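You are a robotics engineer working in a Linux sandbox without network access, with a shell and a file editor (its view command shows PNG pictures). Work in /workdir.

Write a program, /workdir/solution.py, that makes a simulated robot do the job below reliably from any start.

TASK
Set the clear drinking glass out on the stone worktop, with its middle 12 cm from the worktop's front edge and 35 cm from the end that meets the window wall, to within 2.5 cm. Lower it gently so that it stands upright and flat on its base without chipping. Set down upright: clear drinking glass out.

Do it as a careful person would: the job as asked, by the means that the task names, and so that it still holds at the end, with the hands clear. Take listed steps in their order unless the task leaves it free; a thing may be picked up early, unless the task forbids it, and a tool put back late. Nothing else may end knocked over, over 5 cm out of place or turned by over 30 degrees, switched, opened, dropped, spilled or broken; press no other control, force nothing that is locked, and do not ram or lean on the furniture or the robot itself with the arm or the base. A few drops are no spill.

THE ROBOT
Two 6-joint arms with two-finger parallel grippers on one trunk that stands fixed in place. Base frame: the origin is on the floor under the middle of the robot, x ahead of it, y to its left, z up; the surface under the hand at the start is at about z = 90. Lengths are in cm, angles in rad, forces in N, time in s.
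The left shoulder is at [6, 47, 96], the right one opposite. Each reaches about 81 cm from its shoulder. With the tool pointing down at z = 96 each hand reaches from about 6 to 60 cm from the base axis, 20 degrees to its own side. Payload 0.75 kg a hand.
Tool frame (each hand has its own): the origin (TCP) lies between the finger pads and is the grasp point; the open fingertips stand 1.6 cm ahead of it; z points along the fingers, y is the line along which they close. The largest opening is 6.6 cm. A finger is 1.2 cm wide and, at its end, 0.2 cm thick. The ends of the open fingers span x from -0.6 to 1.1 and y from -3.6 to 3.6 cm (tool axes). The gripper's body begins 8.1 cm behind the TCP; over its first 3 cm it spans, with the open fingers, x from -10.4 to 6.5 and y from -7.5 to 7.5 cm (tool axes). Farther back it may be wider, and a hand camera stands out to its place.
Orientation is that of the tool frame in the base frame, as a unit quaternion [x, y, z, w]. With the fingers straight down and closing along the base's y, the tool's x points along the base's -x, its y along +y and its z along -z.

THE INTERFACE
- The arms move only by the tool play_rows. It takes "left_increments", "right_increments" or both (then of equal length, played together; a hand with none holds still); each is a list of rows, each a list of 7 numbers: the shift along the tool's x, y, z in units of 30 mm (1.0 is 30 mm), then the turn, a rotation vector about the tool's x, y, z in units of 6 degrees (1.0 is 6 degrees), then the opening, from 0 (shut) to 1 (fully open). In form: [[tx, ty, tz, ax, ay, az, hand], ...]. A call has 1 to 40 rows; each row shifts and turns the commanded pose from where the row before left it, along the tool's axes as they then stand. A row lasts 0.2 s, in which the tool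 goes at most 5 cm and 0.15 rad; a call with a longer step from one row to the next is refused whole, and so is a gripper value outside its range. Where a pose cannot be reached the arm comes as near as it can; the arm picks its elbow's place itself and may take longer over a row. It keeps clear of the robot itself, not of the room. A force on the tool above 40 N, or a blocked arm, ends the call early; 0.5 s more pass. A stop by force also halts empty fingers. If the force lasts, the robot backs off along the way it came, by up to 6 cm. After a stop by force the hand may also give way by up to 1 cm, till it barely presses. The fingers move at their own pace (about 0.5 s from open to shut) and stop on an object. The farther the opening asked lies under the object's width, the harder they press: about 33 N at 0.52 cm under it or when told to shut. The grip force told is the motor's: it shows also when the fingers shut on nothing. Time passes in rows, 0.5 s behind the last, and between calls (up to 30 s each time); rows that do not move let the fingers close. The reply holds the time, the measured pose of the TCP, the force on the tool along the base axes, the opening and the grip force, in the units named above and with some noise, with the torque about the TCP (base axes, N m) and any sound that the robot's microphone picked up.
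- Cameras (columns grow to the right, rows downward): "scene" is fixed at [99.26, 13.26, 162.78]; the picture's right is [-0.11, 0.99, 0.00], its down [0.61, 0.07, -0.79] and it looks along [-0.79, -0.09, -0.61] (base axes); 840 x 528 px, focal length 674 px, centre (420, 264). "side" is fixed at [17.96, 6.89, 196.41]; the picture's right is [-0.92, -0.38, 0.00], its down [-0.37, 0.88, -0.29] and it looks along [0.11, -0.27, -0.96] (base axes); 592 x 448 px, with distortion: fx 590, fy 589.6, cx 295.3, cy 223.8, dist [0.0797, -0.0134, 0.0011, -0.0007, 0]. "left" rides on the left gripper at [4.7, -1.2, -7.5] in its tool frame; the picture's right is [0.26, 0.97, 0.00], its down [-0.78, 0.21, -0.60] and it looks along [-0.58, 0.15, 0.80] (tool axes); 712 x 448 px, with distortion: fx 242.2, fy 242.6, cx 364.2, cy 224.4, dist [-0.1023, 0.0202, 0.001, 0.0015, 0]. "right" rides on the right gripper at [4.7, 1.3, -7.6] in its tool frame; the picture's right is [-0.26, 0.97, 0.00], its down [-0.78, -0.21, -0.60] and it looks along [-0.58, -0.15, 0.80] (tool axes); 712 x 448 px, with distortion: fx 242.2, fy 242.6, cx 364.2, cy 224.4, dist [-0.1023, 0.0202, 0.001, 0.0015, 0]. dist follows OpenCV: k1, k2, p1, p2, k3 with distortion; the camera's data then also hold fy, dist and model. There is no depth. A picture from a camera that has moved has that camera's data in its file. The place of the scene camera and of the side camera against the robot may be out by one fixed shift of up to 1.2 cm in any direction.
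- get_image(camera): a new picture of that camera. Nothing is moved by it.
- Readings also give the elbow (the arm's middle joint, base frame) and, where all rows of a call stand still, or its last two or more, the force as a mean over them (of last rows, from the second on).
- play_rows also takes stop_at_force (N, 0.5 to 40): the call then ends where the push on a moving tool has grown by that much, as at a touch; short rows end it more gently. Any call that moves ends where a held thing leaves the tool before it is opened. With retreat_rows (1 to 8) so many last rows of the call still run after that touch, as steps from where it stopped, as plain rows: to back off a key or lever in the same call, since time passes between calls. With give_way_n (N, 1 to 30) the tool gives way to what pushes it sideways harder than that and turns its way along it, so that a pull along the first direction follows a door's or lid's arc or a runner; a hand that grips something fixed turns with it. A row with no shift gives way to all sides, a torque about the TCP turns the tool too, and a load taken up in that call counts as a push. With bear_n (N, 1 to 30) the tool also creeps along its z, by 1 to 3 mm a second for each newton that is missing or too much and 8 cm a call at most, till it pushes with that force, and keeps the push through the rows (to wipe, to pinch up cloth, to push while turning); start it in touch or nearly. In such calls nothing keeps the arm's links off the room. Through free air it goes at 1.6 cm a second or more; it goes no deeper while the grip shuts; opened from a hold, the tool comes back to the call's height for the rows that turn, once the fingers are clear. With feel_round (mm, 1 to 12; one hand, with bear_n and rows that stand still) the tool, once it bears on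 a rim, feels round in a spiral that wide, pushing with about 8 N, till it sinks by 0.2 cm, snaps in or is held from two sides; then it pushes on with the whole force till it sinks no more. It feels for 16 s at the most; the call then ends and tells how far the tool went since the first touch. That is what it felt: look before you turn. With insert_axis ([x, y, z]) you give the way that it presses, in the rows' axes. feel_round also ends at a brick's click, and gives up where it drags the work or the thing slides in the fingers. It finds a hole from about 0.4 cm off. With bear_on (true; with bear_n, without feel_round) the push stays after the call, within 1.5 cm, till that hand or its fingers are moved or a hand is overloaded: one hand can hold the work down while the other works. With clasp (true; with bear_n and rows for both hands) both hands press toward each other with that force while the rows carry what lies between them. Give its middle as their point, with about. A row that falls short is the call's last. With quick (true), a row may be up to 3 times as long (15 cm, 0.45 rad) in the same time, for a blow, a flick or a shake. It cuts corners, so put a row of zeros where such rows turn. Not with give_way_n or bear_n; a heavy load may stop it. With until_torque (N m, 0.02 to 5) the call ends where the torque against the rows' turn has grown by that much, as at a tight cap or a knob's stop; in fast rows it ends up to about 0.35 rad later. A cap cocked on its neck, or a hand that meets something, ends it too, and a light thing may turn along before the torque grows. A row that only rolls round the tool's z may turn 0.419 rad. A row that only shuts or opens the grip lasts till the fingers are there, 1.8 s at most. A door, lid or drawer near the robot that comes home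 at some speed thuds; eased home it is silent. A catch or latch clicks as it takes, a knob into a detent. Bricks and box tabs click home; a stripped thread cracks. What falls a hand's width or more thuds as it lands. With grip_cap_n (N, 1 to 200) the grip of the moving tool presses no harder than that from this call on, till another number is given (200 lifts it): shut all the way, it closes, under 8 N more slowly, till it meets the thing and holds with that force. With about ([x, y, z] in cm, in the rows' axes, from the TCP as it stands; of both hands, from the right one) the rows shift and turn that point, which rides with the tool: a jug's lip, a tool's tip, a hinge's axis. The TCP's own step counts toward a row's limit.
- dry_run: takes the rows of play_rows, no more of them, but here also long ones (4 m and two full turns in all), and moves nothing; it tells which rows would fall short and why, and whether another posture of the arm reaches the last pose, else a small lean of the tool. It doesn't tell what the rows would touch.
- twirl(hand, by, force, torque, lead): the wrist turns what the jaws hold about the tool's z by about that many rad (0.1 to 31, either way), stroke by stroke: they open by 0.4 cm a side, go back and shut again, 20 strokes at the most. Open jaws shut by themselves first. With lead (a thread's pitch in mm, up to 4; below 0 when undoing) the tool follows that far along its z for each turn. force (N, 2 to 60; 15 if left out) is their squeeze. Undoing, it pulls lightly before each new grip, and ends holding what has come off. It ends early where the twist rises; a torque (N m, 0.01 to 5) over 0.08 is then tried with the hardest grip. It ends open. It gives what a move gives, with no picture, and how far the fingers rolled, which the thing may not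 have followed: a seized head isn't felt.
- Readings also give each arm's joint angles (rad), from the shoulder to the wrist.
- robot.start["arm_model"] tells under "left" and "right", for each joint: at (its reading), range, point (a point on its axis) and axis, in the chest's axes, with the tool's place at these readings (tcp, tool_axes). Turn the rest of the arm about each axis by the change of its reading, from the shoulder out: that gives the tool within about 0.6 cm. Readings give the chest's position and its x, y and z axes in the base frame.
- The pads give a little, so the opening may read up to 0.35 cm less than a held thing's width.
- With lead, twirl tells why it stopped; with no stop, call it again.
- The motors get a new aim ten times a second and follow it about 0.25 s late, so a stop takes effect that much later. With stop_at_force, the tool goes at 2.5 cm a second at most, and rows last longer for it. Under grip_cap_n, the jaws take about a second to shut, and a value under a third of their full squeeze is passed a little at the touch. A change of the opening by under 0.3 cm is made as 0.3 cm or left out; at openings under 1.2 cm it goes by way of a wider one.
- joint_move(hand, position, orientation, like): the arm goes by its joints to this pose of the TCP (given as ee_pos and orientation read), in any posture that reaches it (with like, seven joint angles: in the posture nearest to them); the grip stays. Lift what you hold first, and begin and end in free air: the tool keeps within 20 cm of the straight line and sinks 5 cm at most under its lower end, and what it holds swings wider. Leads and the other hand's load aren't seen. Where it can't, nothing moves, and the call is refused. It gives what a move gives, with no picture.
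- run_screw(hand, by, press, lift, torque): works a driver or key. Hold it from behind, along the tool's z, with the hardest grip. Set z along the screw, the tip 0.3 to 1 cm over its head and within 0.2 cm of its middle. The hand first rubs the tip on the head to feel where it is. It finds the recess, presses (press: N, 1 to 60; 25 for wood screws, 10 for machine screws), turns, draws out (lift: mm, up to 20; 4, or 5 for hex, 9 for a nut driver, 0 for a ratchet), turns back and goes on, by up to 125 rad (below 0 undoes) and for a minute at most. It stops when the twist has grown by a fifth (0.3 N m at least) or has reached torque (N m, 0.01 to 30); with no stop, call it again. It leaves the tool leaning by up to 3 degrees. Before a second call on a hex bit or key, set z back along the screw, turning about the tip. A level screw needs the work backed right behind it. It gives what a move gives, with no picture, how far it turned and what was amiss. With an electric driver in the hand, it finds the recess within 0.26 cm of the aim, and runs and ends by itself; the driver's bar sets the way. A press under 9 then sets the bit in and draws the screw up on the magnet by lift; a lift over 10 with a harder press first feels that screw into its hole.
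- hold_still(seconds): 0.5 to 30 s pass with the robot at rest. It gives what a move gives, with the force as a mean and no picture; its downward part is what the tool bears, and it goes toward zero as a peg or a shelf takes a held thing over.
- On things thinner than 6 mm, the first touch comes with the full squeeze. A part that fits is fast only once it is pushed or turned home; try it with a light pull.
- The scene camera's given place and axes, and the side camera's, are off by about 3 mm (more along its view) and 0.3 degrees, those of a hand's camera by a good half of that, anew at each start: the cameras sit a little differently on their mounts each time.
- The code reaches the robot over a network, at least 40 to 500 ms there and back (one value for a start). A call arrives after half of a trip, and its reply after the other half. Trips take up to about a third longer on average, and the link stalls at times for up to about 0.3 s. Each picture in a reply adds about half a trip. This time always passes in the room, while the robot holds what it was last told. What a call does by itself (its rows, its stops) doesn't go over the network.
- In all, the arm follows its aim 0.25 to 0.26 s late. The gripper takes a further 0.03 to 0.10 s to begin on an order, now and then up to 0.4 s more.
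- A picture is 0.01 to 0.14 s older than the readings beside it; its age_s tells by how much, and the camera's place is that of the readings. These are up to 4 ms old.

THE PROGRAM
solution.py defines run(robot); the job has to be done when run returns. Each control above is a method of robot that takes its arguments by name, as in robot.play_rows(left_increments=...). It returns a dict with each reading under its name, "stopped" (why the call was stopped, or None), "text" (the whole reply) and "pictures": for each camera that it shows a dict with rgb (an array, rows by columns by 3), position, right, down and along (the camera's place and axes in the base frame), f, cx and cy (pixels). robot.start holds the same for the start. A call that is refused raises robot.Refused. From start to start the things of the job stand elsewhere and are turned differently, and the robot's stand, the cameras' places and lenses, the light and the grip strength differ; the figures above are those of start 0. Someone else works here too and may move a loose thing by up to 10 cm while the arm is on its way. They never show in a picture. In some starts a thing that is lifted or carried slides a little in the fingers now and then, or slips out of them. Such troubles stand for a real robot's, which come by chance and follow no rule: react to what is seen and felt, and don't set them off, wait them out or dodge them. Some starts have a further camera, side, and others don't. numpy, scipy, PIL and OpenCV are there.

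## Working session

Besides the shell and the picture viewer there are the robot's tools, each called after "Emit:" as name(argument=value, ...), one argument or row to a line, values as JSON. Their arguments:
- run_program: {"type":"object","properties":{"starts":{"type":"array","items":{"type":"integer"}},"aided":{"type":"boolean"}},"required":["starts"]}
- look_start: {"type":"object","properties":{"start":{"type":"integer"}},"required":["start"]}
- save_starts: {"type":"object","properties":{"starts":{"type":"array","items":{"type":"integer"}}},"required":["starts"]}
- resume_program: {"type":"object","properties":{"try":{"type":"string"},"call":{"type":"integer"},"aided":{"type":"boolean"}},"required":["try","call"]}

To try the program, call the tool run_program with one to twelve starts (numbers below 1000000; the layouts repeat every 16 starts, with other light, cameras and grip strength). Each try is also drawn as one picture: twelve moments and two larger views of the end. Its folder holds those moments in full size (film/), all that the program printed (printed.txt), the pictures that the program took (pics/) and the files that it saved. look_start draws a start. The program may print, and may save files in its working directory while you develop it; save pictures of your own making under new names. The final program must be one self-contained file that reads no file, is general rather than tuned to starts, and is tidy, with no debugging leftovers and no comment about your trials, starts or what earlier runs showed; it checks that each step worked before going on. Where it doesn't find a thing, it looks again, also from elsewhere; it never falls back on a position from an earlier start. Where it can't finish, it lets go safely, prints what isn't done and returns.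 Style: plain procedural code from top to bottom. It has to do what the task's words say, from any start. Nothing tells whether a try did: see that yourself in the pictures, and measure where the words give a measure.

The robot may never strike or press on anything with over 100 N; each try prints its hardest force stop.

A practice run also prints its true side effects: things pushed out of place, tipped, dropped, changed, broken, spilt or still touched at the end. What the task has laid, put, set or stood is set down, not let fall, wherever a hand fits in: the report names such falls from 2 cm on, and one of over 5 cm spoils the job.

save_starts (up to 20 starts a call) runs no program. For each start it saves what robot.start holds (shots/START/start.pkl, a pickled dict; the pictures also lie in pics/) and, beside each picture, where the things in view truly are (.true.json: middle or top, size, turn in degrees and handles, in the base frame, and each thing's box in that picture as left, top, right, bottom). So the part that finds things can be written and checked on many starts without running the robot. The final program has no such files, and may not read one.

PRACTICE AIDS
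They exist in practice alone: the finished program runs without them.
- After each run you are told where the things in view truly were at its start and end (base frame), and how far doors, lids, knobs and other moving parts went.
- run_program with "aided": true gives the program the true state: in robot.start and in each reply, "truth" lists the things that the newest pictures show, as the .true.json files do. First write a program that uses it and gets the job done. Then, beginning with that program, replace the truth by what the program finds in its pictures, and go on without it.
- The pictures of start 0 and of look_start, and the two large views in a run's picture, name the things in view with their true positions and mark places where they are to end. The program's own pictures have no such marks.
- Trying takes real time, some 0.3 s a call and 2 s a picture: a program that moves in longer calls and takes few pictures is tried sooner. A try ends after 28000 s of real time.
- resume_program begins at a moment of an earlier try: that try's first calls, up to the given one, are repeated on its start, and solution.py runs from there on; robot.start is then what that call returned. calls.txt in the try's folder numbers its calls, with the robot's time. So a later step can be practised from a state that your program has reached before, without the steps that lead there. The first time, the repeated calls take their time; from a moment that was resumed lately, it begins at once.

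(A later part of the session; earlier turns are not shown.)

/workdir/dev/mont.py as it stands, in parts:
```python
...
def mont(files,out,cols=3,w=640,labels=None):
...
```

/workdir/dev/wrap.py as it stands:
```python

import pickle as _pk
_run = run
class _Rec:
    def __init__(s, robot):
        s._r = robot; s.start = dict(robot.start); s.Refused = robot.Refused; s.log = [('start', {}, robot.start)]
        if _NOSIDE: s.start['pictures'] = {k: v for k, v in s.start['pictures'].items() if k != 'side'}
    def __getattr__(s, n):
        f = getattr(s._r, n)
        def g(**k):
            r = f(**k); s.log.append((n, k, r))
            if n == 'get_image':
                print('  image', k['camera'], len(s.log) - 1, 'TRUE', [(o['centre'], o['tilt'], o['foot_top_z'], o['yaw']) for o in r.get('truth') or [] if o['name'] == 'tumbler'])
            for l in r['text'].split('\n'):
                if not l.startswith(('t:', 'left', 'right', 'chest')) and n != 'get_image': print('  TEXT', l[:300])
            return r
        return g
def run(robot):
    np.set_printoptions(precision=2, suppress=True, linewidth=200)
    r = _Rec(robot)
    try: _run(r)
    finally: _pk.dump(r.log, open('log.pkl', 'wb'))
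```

```bash
cd /workdir && ls runs/016_start120 runs/016_start120/pics | head -100; cut -c1-200 runs/016_start120/calls.txt | head -130
```

```text
runs/016_start120:
calls.txt
film
film.png
pics
printed.txt
solution.py

runs/016_start120/pics:
000_left.json
000_left.png
000_right.json
000_right.png
000_scene.json
000_scene.png
000_side.json
000_side.png
003_scene.json
003_scene.png
004_side.json
004_side.png
005_right.json
005_right.png
007_right.json
007_right.png
009_right.json
009_right.png
012_right.json
012_right.png
014_right.json
014_right.png
016_right.json
016_right.png
019_right.json
019_right.png
025_right.json
025_right.png
027_right.json
027_right.png
028_right.json
028_right.png
031_right.json
031_right.png
033_right.json
033_right.png
035_right.json
035_right.png
038_right.json
038_right.png
040_right.json
040_right.png
042_right.json
042_right.png
045_right.json
045_right.png
050_scene.json
050_scene.png
051_side.json
051_side.png
052_right.json
052_right.png
054_right.json
054_right.png
056_right.json
056_right.png
060_scene.json
060_scene.png
061_side.json
061_side.png
062_right.json
062_right.png
064_right.json
064_right.png
066_right.json
066_right.png
069_right.json
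069_right.png
075_right.json
075_right.png
076_right.json
076_right.png
078_right.json
078_right.png
080_right.json
080_right.png
083_right.json
083_right.png
085_right.json
085_right.png
087_right.json
087_right.png
090_right.json
090_right.png
095_scene.json
095_scene.png
096_side.json
096_side.png
097_right.json
097_right.png
099_right.json
1 1.8 s play_rows
2 3.1 s play_rows
3 3.2 s get_image
4 3.3 s get_image
5 3.4 s get_image
6 5.2 s play_rows
7 5.2 s get_image
8 7.6 s play_rows
9 7.7 s get_image
10 14.8 s play_rows
11 14.9 s get_image
12 16.8 s play_rows
13 16.9 s get_image
14 19.2 s play_rows
15 19.3 s get_image
16 21.9 s play_rows
17 22.0 s get_image
18 23.8 s play_rows
19 25.1 s play_rows
20 26.5 s play_rows
21 27.9 s play_rows
22 27.9 s get_image
23 31.2 s play_rows
24 31.3 s get_image
25 31.9 s get_image
26 33.9 s play_rows
27 34.0 s get_image
28 36.0 s play_rows
29 36.0 s get_image
30 38.7 s play_rows
31 38.7 s get_image
32 41.4 s play_rows
33 41.5 s get_image
34 43.4 s play_rows
35 43.4 s get_image
36 45.3 s play_rows
37 45.4 s get_image
38 47.2 s play_rows
39 47.3 s get_image
40 49.4 s play_rows
41 51.7 s play_rows
42 53.1 s play_rows
43 53.1 s get_image
44 53.2 s get_image
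45 53.6 s get_image
46 55.7 s play_rows
47 55.8 s get_image
48 58.1 s play_rows
49 58.1 s get_image
50 59.8 s play_rows
51 61.1 s play_rows
52 61.2 s get_image
53 61.3 s get_image
54 61.7 s get_image
55 63.8 s play_rows
56 63.8 s get_image
57 66.1 s play_rows
58 66.2 s get_image
59 68.9 s play_rows
60 68.9 s get_image
61 70.7 s play_rows
62 72.3 s play_rows
63 73.7 s play_rows
64 75.0 s play_rows
65 75.1 s get_image
66 75.6 s get_image
67 77.6 s play_rows
68 77.6 s get_image
69 79.9 s play_rows
70 79.9 s get_image
71 82.6 s play_rows
72 82.7 s get_image
73 85.3 s play_rows
74 85.4 s get_image
75 87.3 s play_rows
76 87.4 s get_image
77 89.2 s play_rows
78 89.3 s get_image
79 91.3 s play_rows
80 93.7 s play_rows
81 95.1 s play_rows
82 95.1 s get_image
83 95.2 s get_image
84 95.6 s get_image
85 97.7 s play_rows
86 97.8 s get_image
87 100.2 s play_rows
88 100.2 s get_image
89 102.9 s play_rows
90 102.9 s get_image
91 104.7 s play_rows
92 106.1 s play_rows
93 107.5 s play_rows
94 108.8 s play_rows
95 108.9 s get_image
96 111.9 s play_rows
97 112.0 s get_image
98 115.1 s play_rows
99 115.1 s get_image
100 118.2 s play_rows
101 118.2 s get_image
102 118.8 s get_image
103 121.1 s play_rows
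104 121.2 s get_image
105 123.2 s play_rows
106 123.3 s get_image
107 126.0 s play_rows
108 126.0 s get_image
109 127.9 s play_rows
110 127.9 s get_image
111 129.8 s play_rows
112 129.8 s get_image
113 131.7 s play_rows
114 131.8 s get_image
115 133.8 s play_rows
116 136.4 s play_rows
117 137.8 s play_rows
118 140.1 s play_rows
119 140.2 s get_image
120 140.3 s get_image
121 140.7 s get_image
```

View /workdir/runs/016_start120/film.png

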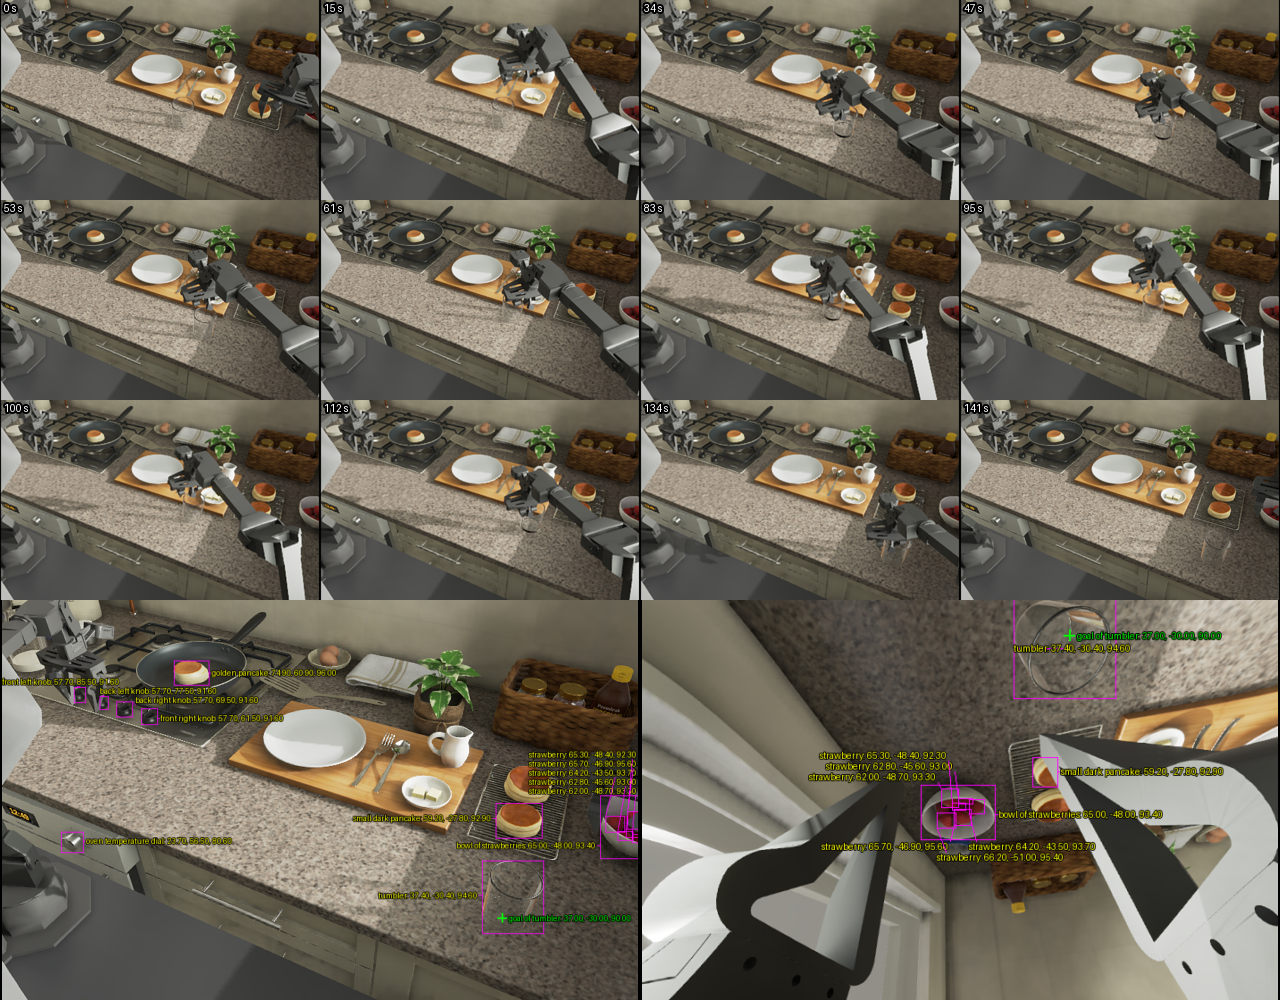

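```bash
cd /workdir && cat dev/build.sh; cat dev/brief.py; cat dev/summ.py; cat dev/show.py; grep -n '#D' dev/main.py
```

```text
#!/bin/bash
# build.sh dev [noside] | final
cd /workdir
if [ "$1" = final ]; then grep -v '#D$' dev/main.py > solution.py
else (cat dev/main.py; echo "_OPT = '$2'; _NOSIDE = 'noside' in _OPT"; cat dev/wrap.py; cat <<'X'
import builtins as _b
def print(*a, **k):
    with open('dbg.txt', 'a') as f: _b.print(*a, **k, file=f)
X
) > solution.py; fi
python3 -c "import ast;ast.parse(open('solution.py').read())"
import sys,re,glob
f=glob.glob(f'/workdir/runs/{sys.argv[1]}/dbg.txt')[0]
out=[];
for l in open(f):
    l=re.sub(r'\s+',' ',l.strip()).replace('[ ','[').replace(' ]',']').replace(', ',' ')
    l=re.sub(r'(\d\d\.\d)\d',r'\1',l)
    if l.startswith('play'): out.append('\n'+re.sub(r'lag \[\S+ \S+ (\S+)\] \[.*?\]',r'lag \1',l[5:]).replace(' None','').replace('right','R').replace('left','L'))
    elif l.startswith('image'): out.append(' |#'+re.sub(r'\[(\S+ \S+) \S+\] (\d+) \[(\S+) \S+\] \S+',r'T(\1 t\2 f\3)',l.split(' ',2)[2].replace('TRUE ','').replace('[(','').replace(')]','')))
    elif l.startswith('placed'): pass
    elif l.startswith('lip'): out.append(' '+re.sub(r' seen.*','',l).replace(' [0. 0.]','').replace('clarity ','c'))
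    elif l.startswith(('links','down')): pass
    elif l.startswith('pitch'): out.append(' p'+l.split()[1])
    elif l.startswith('follow'): out.append(re.sub(r'follow \[.*?\]','',l))
    else: out.append(' '+l)
L=''.join(out).split('\n')
a,b=(int(sys.argv[2]),int(sys.argv[3])) if len(sys.argv)>2 else (0,999)
print('\n'.join(L[a:b]))
import sys,re,glob,numpy as np
for f in sorted(glob.glob(f'/workdir/runs/{sys.argv[1]}/dbg.txt')):
    s=open(f).read(); g=lambda p:[float(x) for x in re.findall(p,s)]
    P=[l for l in s.split('\n') if l.startswith('  play')]
    gaps=[re.search(r'F (\S+)/(\S+) gap (\S+) (\S+)',l).groups() for l in P]; G=np.array(gaps,float)
    rel=[(G[i,1]) for i in range(len(G)-1) if G[i,2]<1.2 and G[i+1,2]>2]
    foot=g(r'\], \d+, \[(\d+\.\d),') or [0]; tilt=g(r'\], (\d+), \[') or [0]
    print(f[14:-8],'rounds',s.count('ROUND'),'clar',g(r'clarity (\S+)'),'like',min(g(r'like (\S+)') or [0]),'n',min(g(r'placed (\d+)')),'unplaced',s.count('UNPLACED'),
      'depth',min(g(r'depth (\S+)') or [0]),'clr',max(g(r'clr (\S+)') or [0]),(g(r'clr (\S+)') or [0])[-1],'tilt',max(tilt),'Fmax',G[:,0].max(),'rel',rel,'gap',G[:,2].min(),'grip',G[:,3].max(),'NT',s.count('NOT THROUGH'),'edge',[x.split()[2] for x in re.findall(r'edge \[(.*?)\]',s)],s.strip().split('\n')[-1][:4],s.strip()[-24:-16])
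import sys,pickle,glob
from mont import *
L=pickle.load(open(glob.glob(f'/workdir/runs/{sys.argv[1]}/log.pkl')[0],'rb'))
k=[int(a) for a in sys.argv[2:]]
mont([list(L[i][2]['pictures'].values())[0]['rgb'][...,::-1].copy() for i in k],'/workdir/dev/m1.png',labels=k,w=560,cols=min(3,len(k)))
72:    view["rgb"] = pic["rgb"]  #D
195:    print("   links", [(i, j, len(p)) for i, j, p in links], scaled.reshape(-1, 6)[[0, -1]].round(1).tolist())  #D
221:            print("   UNPLACED")  #D
225:    print("   placed", len(pairs), change[:3].round(2), np.degrees(change[3:]).round(1))  #D
271:            k = score.argmax(); other = np.where(covered & (np.abs(np.arange(len(score)) - k) > 25), contrast, 0).max()  #D
272:            note = (np.degrees(heading), best[1], contrast[k], sharpness[k], length[k], other); DBG.append((offsets.min(), agreement, sharpness, contrast))  #D
273:    print("   edge", np.round(note, 2) if best else None)  #D
328:        print("   cand", found[-1][:2].round(2), votes.max().round(2), end="")  #D
330:    print()  #D
386:    print("   lip", (lip + total[:3]).round(2), "clarity %.2f seen %.2f" % (clarity, seen[:, middle].mean()))  #D
425:    print("   follow", lip.round(2), np.degrees(axis[:2]).round(1), "like %.2f" % likeness)  #D
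461:        print("REFUSED")  #D
469:    print("  play", hand, reply["t"], true_pose(arm)[0].round(2), "lag", (arm["read"][0] - pos).round(2), np.degrees((arm["read"][1] * rot.inv()).as_rotvec()).round(1), "F %.0f/%.0f" % (np.linalg.norm(reply[hand + "_ft_force"]), arm["borne"]), "gap", arm["gap"], reply[hand + "_gripper_force"], reply["stopped"], "" if through else "NOT THROUGH")  #D
615:    print("   pitch", np.degrees(pitch).round(), "grip at", pos)  #D
646:    print("   missing", missing)  #D
668:    print("   depth %.2f" % ((seen - pos) @ seen_axis), "clr %.2f" % clearance(hold, seen, seen_axis))  #D
746:    print("goal", goal)  #D
756:        if "left" in _OPT and _ == 0: make_way(robot, arms["right"]); arm = arms["left"]  #D
759:        print("ROUND", arm["hand"], lip)  #D
780:DBG = []  #D
```

```bash
cd /workdir && cat dev/mont.py; cat > dev/showpics.py <<'E'
import sys,glob,cv2,os
from mont import *
fs=sorted(glob.glob(f'/workdir/runs/{sys.argv[1]}/pics/*_{sys.argv[2]}.png'))
a,b=int(sys.argv[3]),int(sys.argv[4])
fs=[f for f in fs if a<=int(os.path.basename(f)[:3])<=b]
mont([cv2.imread(f) for f in fs],'/workdir/dev/m1.png',labels=[os.path.basename(f)[:3] for f in fs],w=420,cols=4)
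E
cd dev && python3 showpics.py 016_start120 right 12 80
```

```text
import sys,cv2,numpy as np
def mont(files,out,cols=3,w=640,labels=None):
    ims=[]
    for i,f in enumerate(files):
        im=cv2.imread(f) if isinstance(f,str) else f
        if im is None: im=np.zeros((400,640,3),np.uint8)
        im=cv2.resize(im,(w,int(im.shape[0]*w/im.shape[1])),interpolation=cv2.INTER_AREA if w<im.shape[1] else cv2.INTER_CUBIC)
        if labels: cv2.putText(im,str(labels[i]),(5,20),0,0.7,(0,0,255),2)
        ims.append(im)
    h=max(i.shape[0] for i in ims)
    ims=[np.vstack([i,np.zeros((h-i.shape[0],w,3),np.uint8)]) for i in ims]
    while len(ims)%cols: ims.append(np.zeros_like(ims[0]))
    cv2.imwrite(out,np.vstack([np.hstack(ims[i:i+cols]) for i in range(0,len(ims),cols)]))
```

View /workdir/dev/m1.png

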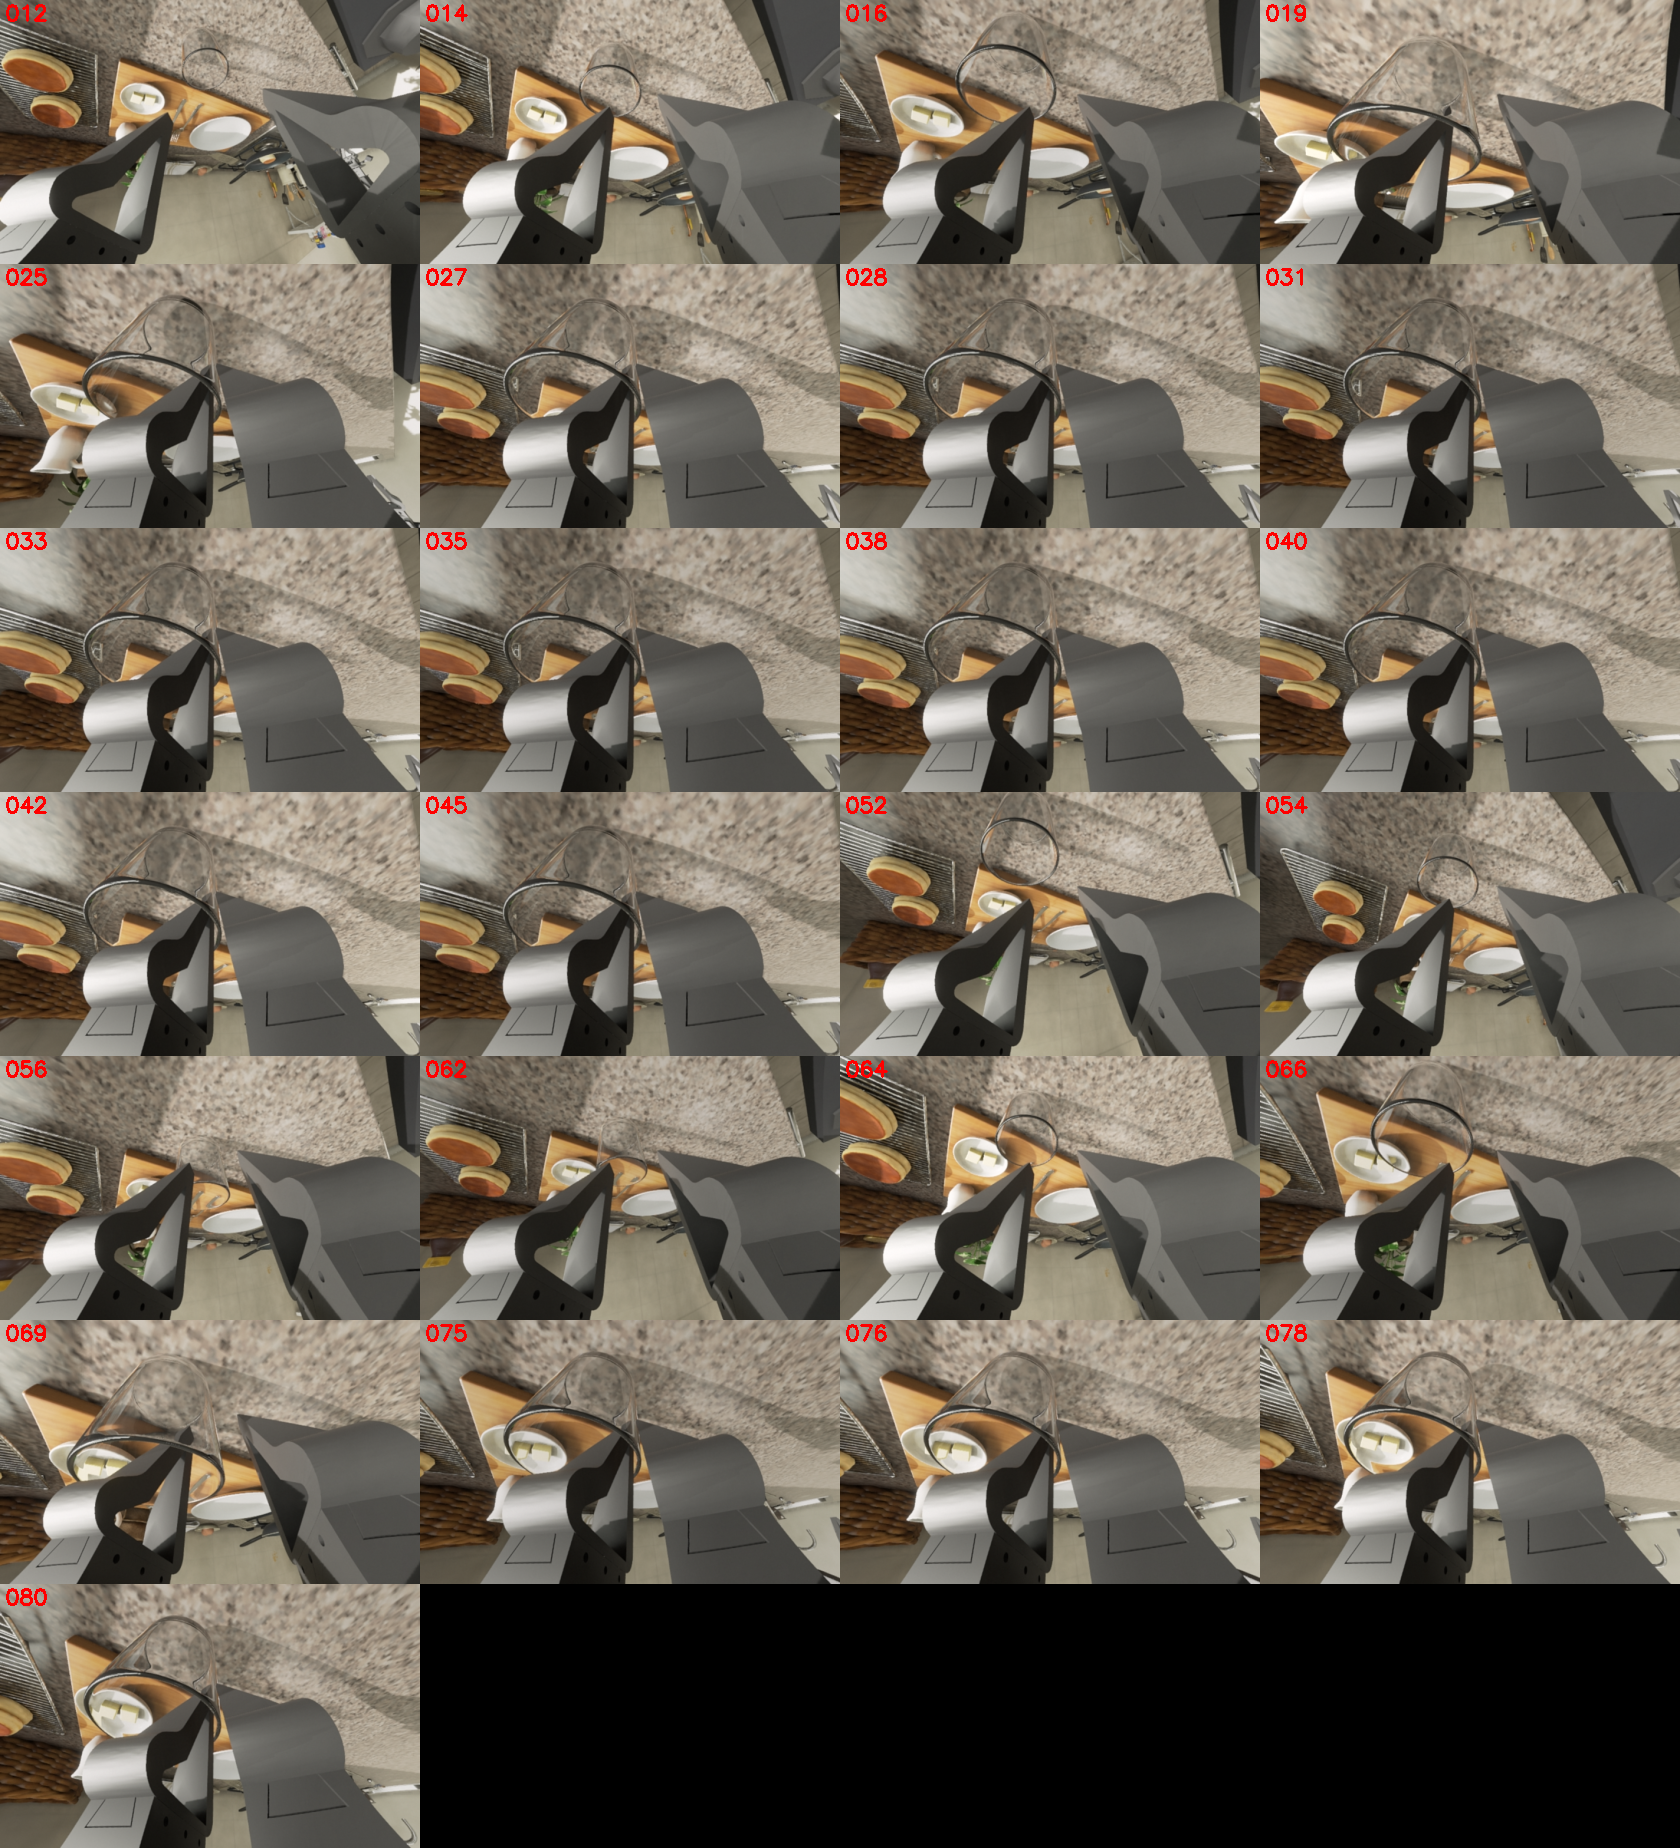

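```bash
cd /workdir && dev/build.sh final && cmp solution.py dev/final_v1.py && echo same && dev/build.sh dev
```

```text
same
```

Emit:
run_program(
  starts=[120,121,125],
  aided=true,
)

```text
start 120: the program ran to its end; ended at 89 s after 73 calls; force stops 0; side effects: none; picture: runs/017_start120/film.png
truly, at the start (base frame, cm): tumbler middle [42.4, -2.8, 94.6], turned 34.0 degrees; front worktop top [38.5, 35.0, 90.0], turned -90.0 degrees; front right knob middle [57.7, 61.5, 91.6], turned to 0.0 degrees (shut 0.0, open 160.0); back right knob middle [57.7, 69.5, 91.6], turned to 0.0 degrees (shut 0.0, open 160.0); small dark pancake middle [59.2, -27.8, 92.9]; back left knob middle [57.7, 77.5, 91.6], turned to 0.0 degrees (shut 0.0, open 160.0); oven temperature dial middle [23.7, 56.5, 80.6], turned to 0.0 degrees (shut 0.0, open 260.0); strawberry middle [62.8, -45.6, 93.0], turned -86.0 degrees; strawberry middle [64.2, -43.5, 93.7], turned -30.0 degrees; cooling rack middle [65.0, -27.5, 90.8], turned -88.0 degrees; strawberry middle [62.0, -48.7, 93.3], turned -157.0 degrees; strawberry middle [65.7, -46.9, 95.6], turned -73.0 degrees; butter pat middle [58.8, -11.0, 93.2]; bowl of strawberries middle [65.0, -48.0, 93.4], turned -90.0 degrees; strawberry middle [65.3, -48.4, 92.3], turned 139.0 degrees; strawberry middle [67.0, -44.9, 93.0], turned -78.0 degrees
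truly, at the end (base frame, cm): tumbler middle [37.7, -30.1, 94.6], turned 8.0 degrees; front worktop top [38.5, 35.0, 90.0], turned -90.0 degrees; front right knob middle [57.7, 61.5, 91.6], turned to 0.0 degrees (shut 0.0, open 160.0); back right knob middle [57.7, 69.5, 91.6], turned to 0.0 degrees (shut 0.0, open 160.0); back left knob middle [57.7, 77.5, 91.6], turned to 0.0 degrees (shut 0.0, open 160.0); oven temperature dial middle [23.7, 56.5, 80.6], turned to 0.0 degrees (shut 0.0, open 260.0); front left knob middle [57.7, 85.5, 91.6], turned to 0.0 degrees (shut 0.0, open 160.0); strawberry middle [62.0, -48.7, 93.3], turned -157.0 degrees; small dark pancake middle [59.2, -27.8, 92.9]; golden pancake middle [74.9, 60.9, 96.0]; strawberry middle [62.8, -45.6, 93.0], turned -86.0 degrees; strawberry middle [64.2, -43.5, 93.7], turned -30.0 degrees; strawberry middle [65.7, -46.9, 95.6], turned -73.0 degrees; bowl of strawberries middle [65.0, -48.0, 93.4], turned -90.0 degrees; strawberry middle [66.2, -51.0, 95.4], turned 96.0 degrees; strawberry middle [65.3, -48.4, 92.3], turned 139.0 degrees
truly, parts that move: front right knob turns from 0 (shut) to 160 (open) degrees: 0 at the start, 0 to 0 on the way, 0 at the end; back right knob turns from 0 (shut) to 160 (open) degrees: 0 at the start, 0 to 0 on the way, 0 at the end; back left knob turns from 0 (shut) to 160 (open) degrees: 0 at the start, 0 to 0 on the way, 0 at the end; oven temperature dial turns from 0 (shut) to 260 (open) degrees: 0 at the start, 0 to 0 on the way, 0 at the end; front left knob turns from 0 (shut) to 160 (open) degrees: 0 at the start, 0 to 0 on the way, 0 at the end; oven mode dial turns from 0 (shut) to 270 (open) degrees: 0 at the start, 0 to 0 on the way, 0 at the end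; top kitchen unit drawer slides from 0 (shut) to 475 (open) mm: 0 at the start, 0 to 0 on the way, 0 at the end

start 121: the program ran to its end; ended at 100 s after 75 calls; force stops 0; side effects: none; picture: runs/017_start121/film.png
truly, at the start (base frame, cm): tumbler middle [48.5, -2.1, 94.6], turned 165.0 degrees; front worktop top [43.5, 30.0, 90.0], turned -90.0 degrees; oven temperature dial middle [28.7, 51.5, 80.6], turned to 0.0 degrees (shut 0.0, open 260.0); front right knob middle [62.7, 56.5, 91.6], turned to 0.0 degrees (shut 0.0, open 160.0); small dark pancake middle [64.2, -32.8, 92.9]; back right knob middle [62.7, 64.5, 91.6], turned to 0.0 degrees (shut 0.0, open 160.0); butter pat middle [63.8, -16.0, 93.2]; butter dish middle [63.5, -14.5, 92.8], turned -90.0 degrees; butter pat middle [63.3, -13.1, 93.2]
truly, at the end (base frame, cm): tumbler middle [42.2, -34.8, 94.6], turned 150.0 degrees; front worktop top [43.5, 30.0, 90.0], turned -90.0 degrees; oven temperature dial middle [28.7, 51.5, 80.6], turned to 0.0 degrees (shut 0.0, open 260.0); small dark pancake middle [64.2, -32.8, 92.9]; strawberry middle [67.0, -53.7, 93.3], turned -157.0 degrees; strawberry middle [67.7, -50.6, 93.0], turned -86.0 degrees; strawberry middle [69.2, -48.5, 93.7], turned -30.0 degrees; front right knob middle [62.7, 56.5, 91.6], turned to 0.0 degrees (shut 0.0, open 160.0); strawberry middle [70.7, -51.9, 95.6], turned -73.0 degrees; cooling rack middle [70.0, -32.5, 90.8], turned -88.0 degrees; bowl of strawberries middle [70.0, -53.0, 93.4], turned -90.0 degrees; strawberry middle [70.3, -53.4, 92.3], turned 139.0 degrees; strawberry middle [71.2, -56.0, 95.4], turned 96.0 degrees; butter pat middle [63.8, -16.0, 93.2]; strawberry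 middle [70.0, -56.4, 93.2], turned 153.0 degrees; strawberry middle [72.0, -49.9, 93.0], turned -78.0 degrees
truly, parts that move: oven temperature dial turns from 0 (shut) to 260 (open) degrees: 0 at the start, 0 to 0 on the way, 0 at the end; front right knob turns from 0 (shut) to 160 (open) degrees: 0 at the start, 0 to 0 on the way, 0 at the end; back right knob turns from 0 (shut) to 160 (open) degrees: 0 at the start, 0 to 0 on the way, 0 at the end; top kitchen unit drawer slides from 0 (shut) to 475 (open) mm: 0 at the start, 0 to 0 on the way, 0 at the end; second kitchen unit drawer slides from 0 (shut) to 475 (open) mm: 0 at the start, 0 to 0 on the way, 0 at the end

start 125: the program ran to its end; ended at 68 s after 47 calls; force stops 0; side effects: none; picture: runs/017_start125/film.png
truly, at the start (base frame, cm): tumbler middle [46.3, -1.0, 94.6], turned -31.0 degrees; front worktop top [43.5, 35.0, 90.0], turned -90.0 degrees; front right knob middle [62.7, 61.5, 91.6], turned to 0.0 degrees (shut 0.0, open 160.0); oven temperature dial middle [28.7, 56.5, 80.6], turned to 0.0 degrees (shut 0.0, open 260.0); back right knob middle [62.7, 69.5, 91.6], turned to 0.0 degrees (shut 0.0, open 160.0); back left knob middle [62.7, 77.5, 91.6], turned to 0.0 degrees (shut 0.0, open 160.0); front left knob middle [62.7, 85.5, 91.6], turned to 0.0 degrees (shut 0.0, open 160.0); oven mode dial middle [28.7, 90.5, 80.6], turned to 0.0 degrees (shut 0.0, open 270.0); golden pancake middle [79.9, 60.9, 96.0]; small dark pancake middle [64.2, -27.8, 92.9]
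truly, at the end (base frame, cm): tumbler middle [42.5, -29.8, 94.6], turned -51.0 degrees; front worktop top [43.5, 35.0, 90.0], turned -90.0 degrees; front right knob middle [62.7, 61.5, 91.6], turned to 0.0 degrees (shut 0.0, open 160.0); oven temperature dial middle [28.7, 56.5, 80.6], turned to 0.0 degrees (shut 0.0, open 260.0); back right knob middle [62.7, 69.5, 91.6], turned to 0.0 degrees (shut 0.0, open 160.0); back left knob middle [62.7, 77.5, 91.6], turned to 0.0 degrees (shut 0.0, open 160.0); front left knob middle [62.7, 85.5, 91.6], turned to 0.0 degrees (shut 0.0, open 160.0); small dark pancake middle [64.2, -27.8, 92.9]; strawberry middle [67.0, -48.7, 93.3], turned -157.0 degrees; strawberry middle [67.8, -45.5, 93.0], turned -86.0 degrees; oven mode dial middle [28.7, 90.5, 80.6], turned to 0.0 degrees (shut 0.0, open 270.0); strawberry middle [69.2, -43.4, 93.7], turned -30.0 degrees; strawberry middle [70.7, -46.9, 95.6], turned -73.0 degrees; bowl of strawberries middle [70.0, -48.0, 93.4], turned -90.0 degrees; golden pancake middle [79.9, 60.9, 96.0]; strawberry middle [71.2, -51.0, 95.4], turned 96.0 degrees
truly, parts that move: front right knob turns from 0 (shut) to 160 (open) degrees: 0 at the start, 0 to 0 on the way, 0 at the end; oven temperature dial turns from 0 (shut) to 260 (open) degrees: 0 at the start, 0 to 0 on the way, 0 at the end; back right knob turns from 0 (shut) to 160 (open) degrees: 0 at the start, 0 to 0 on the way, 0 at the end; back left knob turns from 0 (shut) to 160 (open) degrees: 0 at the start, 0 to 0 on the way, 0 at the end; front left knob turns from 0 (shut) to 160 (open) degrees: 0 at the start, 0 to 0 on the way, 0 at the end; oven mode dial turns from 0 (shut) to 270 (open) degrees: 0 at the start,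 0 to 0 on the way, 0 at the end; top kitchen unit drawer slides from 0 (shut) to 475 (open) mm: 0 at the start, 0 to 0 on the way, 0 at the end
```

```bash
cd /workdir && dev/build.sh final && cd dev && python3 summ.py '017_*'; python3 brief.py 017_start120
```

```text
017_start120 rounds 2 clar [0.36, 0.74, 0.76, 0.78, 0.56, 0.59, 0.67, 0.65] like 0.48 n 75.0 unplaced 0 depth 0.81 clr 1.68 0.02 tilt 6.0 Fmax 31.0 rel [np.float64(10.0), np.float64(11.0)] gap 0.37 grip 33.5 NT 0 edge ['0.56', '0.55'] Done , 0.2 cm
017_start121 rounds 2 clar [0.67, 0.86, 0.83, 0.9, 0.9, 0.82, 0.65] like 0.42 n 97.0 unplaced 0 depth -0.42 clr 2.45 0.04 tilt 4.0 Fmax 34.0 rel [np.float64(15.0), np.float64(11.0)] gap 0.28 grip 33.6 NT 0 edge ['0.51', '0.53'] Done , 0.4 cm
017_start125 rounds 1 clar [0.37, 0.73, 0.67, 0.76, 0.5] like 0.43 n 90.0 unplaced 0 depth 1.66 clr 1.72 0.1 tilt 3.0 Fmax 34.0 rel [np.float64(10.0)] gap 0.43 grip 30.2 NT 0 edge ['0.53', '0.58'] Done , 0.2 cm

R 1.8 [36.1 -41.1 115.5] lag -0.45 F 8/3 gap 6.59 0.1
R 3.1 [34.7 -42.0 119.9] lag -0.01 F 19/-15 gap 6.59 0.1 |#3 T(42.4 -2.8 t0 f90.0) |#4 T(42.4 -2.8 t0 f90.0) |#5 T(42.4 -2.8 t0 f90.0)
R 5.2 [42.7 -32.1 118.0] lag 0.07 F 27/-19 gap 6.59 0.1 |#7 T(42.4 -2.8 t0 f90.0)
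R 7.6 [36.7 -20.1 118.2] lag 0.23 F 26/-17 gap 6.59 0.1 |#9 T(42.4 -2.8 t0 f90.0) edge [0. 25.8 0.56 0.06 102.8 0.17] edge [90. -65.5 0.55 0.1 25.0 0.05] goal [37.8 -30.5] cand [42.6 -3.] 1.22 cand [51. -24.4] 0.13 cand [61.0 -21.3] 0.1 lip [42.7 -3.1 99.2] c0.36
R 14.8 [37.8 -8.65 114.5] lag 0.52 F 4/4 gap 6.59 0.2 |#11 T(42.4 -2.8 t0 f90.0) cand [42.6 -3.15] 0.4 cand [53.4 -22.0] 0.11 cand [53.5 -25.9] 0.08 lip [42.5 -3.16 99.3] c0.74 ROUND right [42.5 -3.16 99.3] p15.0
R 16.6 [37.5 -3.96 108.9] lag 0.12 F 31/-14 gap 3.3 0.0 |#13 T(42.4 -2.8 t0 f90.0) lip [42.5 -3.11 99.1] c0.76 p15.0
R 19.0 [39.6 -0.94 103.1] lag 0.56 F 7/6 gap 3.3 0.1 |#15 T(42.4 -2.8 t0 f90.0) lip [42.6 -3.09 99.1] c0.78 p15.0
R 21.8 [39.8 -0.53 96.9] lag 0.29 F 8/-0 gap 3.3 0.0 |#17 T(42.4 -2.8 t0 f90.0) missing [0.07 -0.1 0.4]
R 23.6 [39.9 -0.53 96.8] lag 0.27 F 12/-0 gap 0.45 33.5
R 25.0 [39.9 -0.57 96.9] lag -1.33 F 17/-8 gap 0.45 33.2
R 26.3 [39.8 -0.58 97.0] lag -2.74 F 24/-2 gap 0.45 32.8
R 27.7 [39.8 -0.68 98.3] lag -2.92 F 19/-3 gap 0.45 32.7 |#22 T(42.2 -2.7 t3 f91.2) [0.2 -3.6] like 0.64 depth 2.42 clr 1.30
R 31.0 [38.5 -9.56 98.5] lag -1.88 F 23/-0 gap 0.38 33.0 |#24 T(40.9 -11.6 t5 f90.3) [-1.4 -4.5] like 0.48 depth 1.59 clr 0.46
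R 32.9 [38.5 -9.65 99.7] lag -1.85 F 19/-1 gap 0.38 33.4 |#26 T(40.9 -11.7 t6 f91.4) [-2.4 -5.7] like 0.84 depth 1.60 clr 1.68
R 36.3 [37.2 -18.3 99.3] lag -1.25 F 17/-2 gap 0.38 32.8 |#28 T(39.1 -21.0 t1 f90.6) [0.8 -0.5] like 0.55 depth 0.82 clr 0.66 |#29 T(39.1 -21.0 t1 f90.6) [0.7 -0.5] like 1.00 depth 0.83 clr 0.67
R 39.6 [37.1 -18.4 98.6] lag -0.94 F 15/1 gap 0.37 33.0 |#31 T(39.0 -21.1 t1 f90.1) [0.5 -0.4] like 0.95 depth 0.83 clr 0.18
R 42.4 [37.1 -18.4 98.4] lag -0.36 F 16/7 gap 0.37 33.2 |#33 T(39.0 -21.1 t0 f90.0) [-0.2 -0.3] like 0.90 depth 0.82 clr -0.01
R 44.5 [37.1 -18.4 98.4] lag 0.01 F 15/10 gap 0.37 32.8 |#35 T(39.0 -21.1 t0 f90.0) [-0.2 -0.4] like 0.93 depth 0.81 clr -0.02
R 46.7 [37.1 -18.5 98.1] lag -0.25 F 11/4 gap 3.26 0.0
R 49.0 [36.2 -19.6 106.0] lag -1.11 F 7/-5 gap 3.26 0.1
R 50.4 [36.0 -19.7 106.9] lag -1.11 F 7/-6 gap 3.26 0.2 |#39 T(39.0 -21.1 t0 f90.0) |#40 T(39.0 -21.1 t0 f90.0) |#41 T(39.0 -21.1 t0 f90.0) cand [39.3 -21.4] 0.58 cand [50.2 -31.0] 0.09 cand [57.6 -35.1] 0.07 lip [39.2 -21.5 99.3] c0.56 ROUND right [39.2 -21.5 99.3] p15.0
R 53.4 [33.7 -21.3 108.8] lag -0.01 F 13/-7 gap 3.26 0.0 |#43 T(39.0 -21.1 t0 f90.0) lip [39.1 -21.5 99.3] c0.59 p15.0
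R 55.8 [36.4 -18.8 103.4] lag 0.6 F 8/7 gap 3.26 0.1 |#45 T(39.0 -21.1 t0 f90.0) lip [39.2 -21.4 99.1] c0.67 p15.0
R 58.6 [37.0 -18.5 96.9] lag 0.31 F 7/0 gap 3.26 0.1 |#47 T(39.0 -21.1 t0 f90.0) missing [-0.04 0.03 0.47]
R 60.5 [37.1 -18.5 96.6] lag 0.24 F 8/-1 gap 0.42 32.5
R 61.9 [37.1 -18.5 96.8] lag -1.18 F 13/-4 gap 0.38 32.6
R 63.2 [37.1 -18.6 98.1] lag -1.32 F 13/-4 gap 0.38 33.3 |#51 T(38.8 -21.2 t4 f91.1) [-0.6 -4.2] like 0.76 depth 2.55 clr 1.24
R 66.4 [36.6 -26.9 98.4] lag -0.79 F 17/-3 gap 0.38 33.2 |#53 T(37.8 -29.8 t1 f91.5) [-0.1 -0.9] like 0.64 depth 2.53 clr 1.54 |#54 T(37.8 -29.8 t1 f91.5) [-0.1 -0.9] like 1.00 depth 2.55 clr 1.56
R 69.4 [36.6 -27.2 97.8] lag -0.35 F 11/2 gap 0.38 33.3 |#56 T(37.7 -30.1 t0 f91.2) [-0.5 -0.2] like 0.95 depth 2.55 clr 1.17
R 71.5 [36.4 -27.3 97.4] lag -0.09 F 4/1 gap 0.38 32.9 |#58 T(37.6 -30.2 t0 f90.8) [-0.6 -0.2] like 0.97 depth 2.56 clr 0.81
R 74.2 [36.4 -27.3 97.0] lag 0.32 F 2/2 gap 0.38 33.3 |#60 T(37.6 -30.2 t1 f90.3) [-0.9 -0.5] like 0.98 depth 2.57 clr 0.39
R 76.4 [36.4 -27.3 96.6] lag 0.32 F 5/4 gap 0.38 33.4 |#62 T(37.6 -30.2 t1 f90.0) [-0.8 -0.4] like 0.98 depth 2.57 clr 0.03
R 78.3 [36.4 -27.3 96.6] lag 0.5 F 8/8 gap 0.38 33.0 |#64 T(37.6 -30.1 t1 f90.0) [-1. -0.3] like 0.99 depth 2.58 clr 0.02
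R 80.2 [36.5 -27.2 96.6] lag 0.67 F 11/11 gap 0.38 33.2 |#66 T(37.7 -30.1 t0 f90.0) [-1. 0.1] like 0.90 depth 2.59 clr 0.02
R 82.3 [36.5 -27.2 96.4] lag 0.49 F 6/6 gap 3.3 0.1
R 84.9 [35.2 -28.1 105.5] lag -0.87 F 8/-8 gap 3.3 0.0
R 86.2 [34.8 -28.4 107.0] lag -0.82 F 6/-5 gap 3.3 0.1
R 88.8 [35.5 -41.3 116.0] lag 0.05 F 17/-12 gap 6.59 0.0 |#71 T(37.7 -30.1 t0 f90.0) |#72 T(37.7 -30.1 t0 f90.0) |#73 T(37.7 -30.1 t0 f90.0) cand [37.9 -30.4] 0.71 cand [51. -24.4] 0.13 cand [61.0 -21.3] 0.11 lip [38.0 -30.4 99.1] c0.65 Done: the glass stands upright 0.2 cm from its place.
```

```bash
cd /workdir/dev && python3 brief.py 017_start121 5 24; python3 showpics.py 016_start121 right 14 95; cp m1.png m2.png; ls ../runs/016_start125/pics/*.png | xargs -n1 basename | tr '\n' ' '
```

```text
R 16.1 [43.4 -2.63 108.9] lag 0.2 F 4/4 gap 3.3 0.2 |#11 T(48.5 -2.1 t0 f90.0) lip [48.4 -2.03 99.2] c0.86 p27.0
R 18.9 [45.7 0.28 103.0] lag 0.26 F 6/6 gap 3.3 0.1 |#13 T(48.5 -2.1 t0 f90.0) lip [48.4 -2.01 99.2] c0.83 p27.0
R 21.5 [45.9 0.58 98.0] lag 0.36 F 8/6 gap 3.3 0.1 |#15 T(48.5 -2.1 t0 f90.0) missing [-0.1 0.08 -0.15]
R 23.5 [45.9 0.65 97.9] lag 0.29 F 8/8 gap 0.41 33.1
R 24.9 [45.9 0.61 97.9] lag -1.4 F 10/-7 gap 0.4 33.1
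R 26.4 [45.8 0.53 98.0] lag -3.07 F 13/-11 gap 0.4 33.0
R 27.8 [45.6 0.59 100.0] lag -2.66 F 14/-0 gap 0.32 32.5 |#20 T(48.6 -1.5 t3 f90.1) [0.1 -2.5] like 0.51 depth -0.42 clr 0.16 |#21 T(48.6 -1.4 t3 f90.0) [0.4 -3.2] like 0.95 depth -0.41 clr 0.11
R 30.5 [45.6 0.34 102.2] lag -0.68 F 18/-8 gap 0.28 32.8 |#23 T(48.7 -1.7 t2 f92.4) [-0.7 -1.9] like 0.72 depth -0.39 clr 2.45
R 33.1 [45.6 0.42 101.4] lag -0.59 F 34/-12 gap 0.28 33.6 |#25 T(48.7 -1.8 t0 f91.8) [-0.4 0.3] like 0.85 depth -0.38 clr 1.85
R 36.0 [45.6 0.55 100.8] lag -0.38 F 10/6 gap 0.28 32.5 |#27 T(48.7 -1.7 t0 f91.2) [-0.4 -0.] like 0.93 depth -0.38 clr 1.14
R 38.9 [45.6 0.58 99.6] lag -0.69 F 13/5 gap 0.28 32.7 |#29 T(48.7 -1.7 t0 f90.1) [-0.5 0.3] like 0.85 depth -0.37 clr 0.15
R 41.7 [45.5 0.57 99.6] lag -0.11 F 18/12 gap 0.28 33.2 |#31 T(48.7 -1.7 t0 f90.0) [-1. 0.1] like 0.93 depth -0.37 clr 0.01
R 43.8 [45.6 0.57 99.6] lag 0.09 F 25/15 gap 0.28 32.9 |#33 T(48.7 -1.7 t0 f90.0) [-1. 0.1] like 0.98 depth -0.37 clr 0.02
R 46.2 [45.5 0.5 99.4] lag -0.06 F 3/0 gap 3.27 0.0
R 48.4 [45.1 0.02 104.3] lag -2.67 F 8/-6 gap 3.27 0.1
R 49.9 [44.9 -0.37 107.1] lag -2.56 F 10/-9 gap 3.27 0.0 |#37 T(48.8 -1.7 t0 f90.0) |#38 T(48.8 -1.7 t0 f90.0) |#39 T(48.8 -1.7 t0 f90.0) cand [48.7 -1.65] 1.17 cand [56.7 -37.2] 0.15 cand [64.5 -29.4] 0.15 lip [48.6 -1.62 99.2] c0.90 ROUND right [48.6 -1.62 99.2] p28.0
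R 52.9 [43.4 -2.03 108.6] lag -0.05 F 31/-14 gap 3.27 0.1 |#41 T(48.8 -1.7 t0 f90.0) lip [48.6 -1.61 99.2] c0.90 p28.0
R 55.5 [45.7 0.8 102.9] lag 0.22 F 10/7 gap 3.27 0.2 |#43 T(48.8 -1.7 t0 f90.0) lip [48.7 -1.58 99.2] c0.82 p28.0
R 58.1 [46.1 0.96 97.7] lag 0.01 F 21/-3 gap 3.27 0.1 |#45 T(48.8 -1.7 t0 f90.0) missing [-0.03 0.14 0.15]
000_left.png 000_right.png 000_scene.png 000_side.png 003_scene.png 004_side.png 005_right.png 007_right.png 010_right.png 013_right.png 015_right.png 018_right.png 021_scene.png 022_side.png 023_right.png 028_left.png 030_left.png 033_left.png 039_left.png 042_left.png 043_left.png 045_left.png 048_left.png 050_left.png 053_left.png 055_left.png 062_scene.png 063_side.png 064_left.png 067_right.png 069_right.png 071_right.png 074_right.png 080_right.png 083_right.png 085_right.png 088_right.png 089_right.png 091_right.png 093_right.png 096_right.png 098_right.png 101_right.png 107_scene.png 108_side.png 109_right.png 
```

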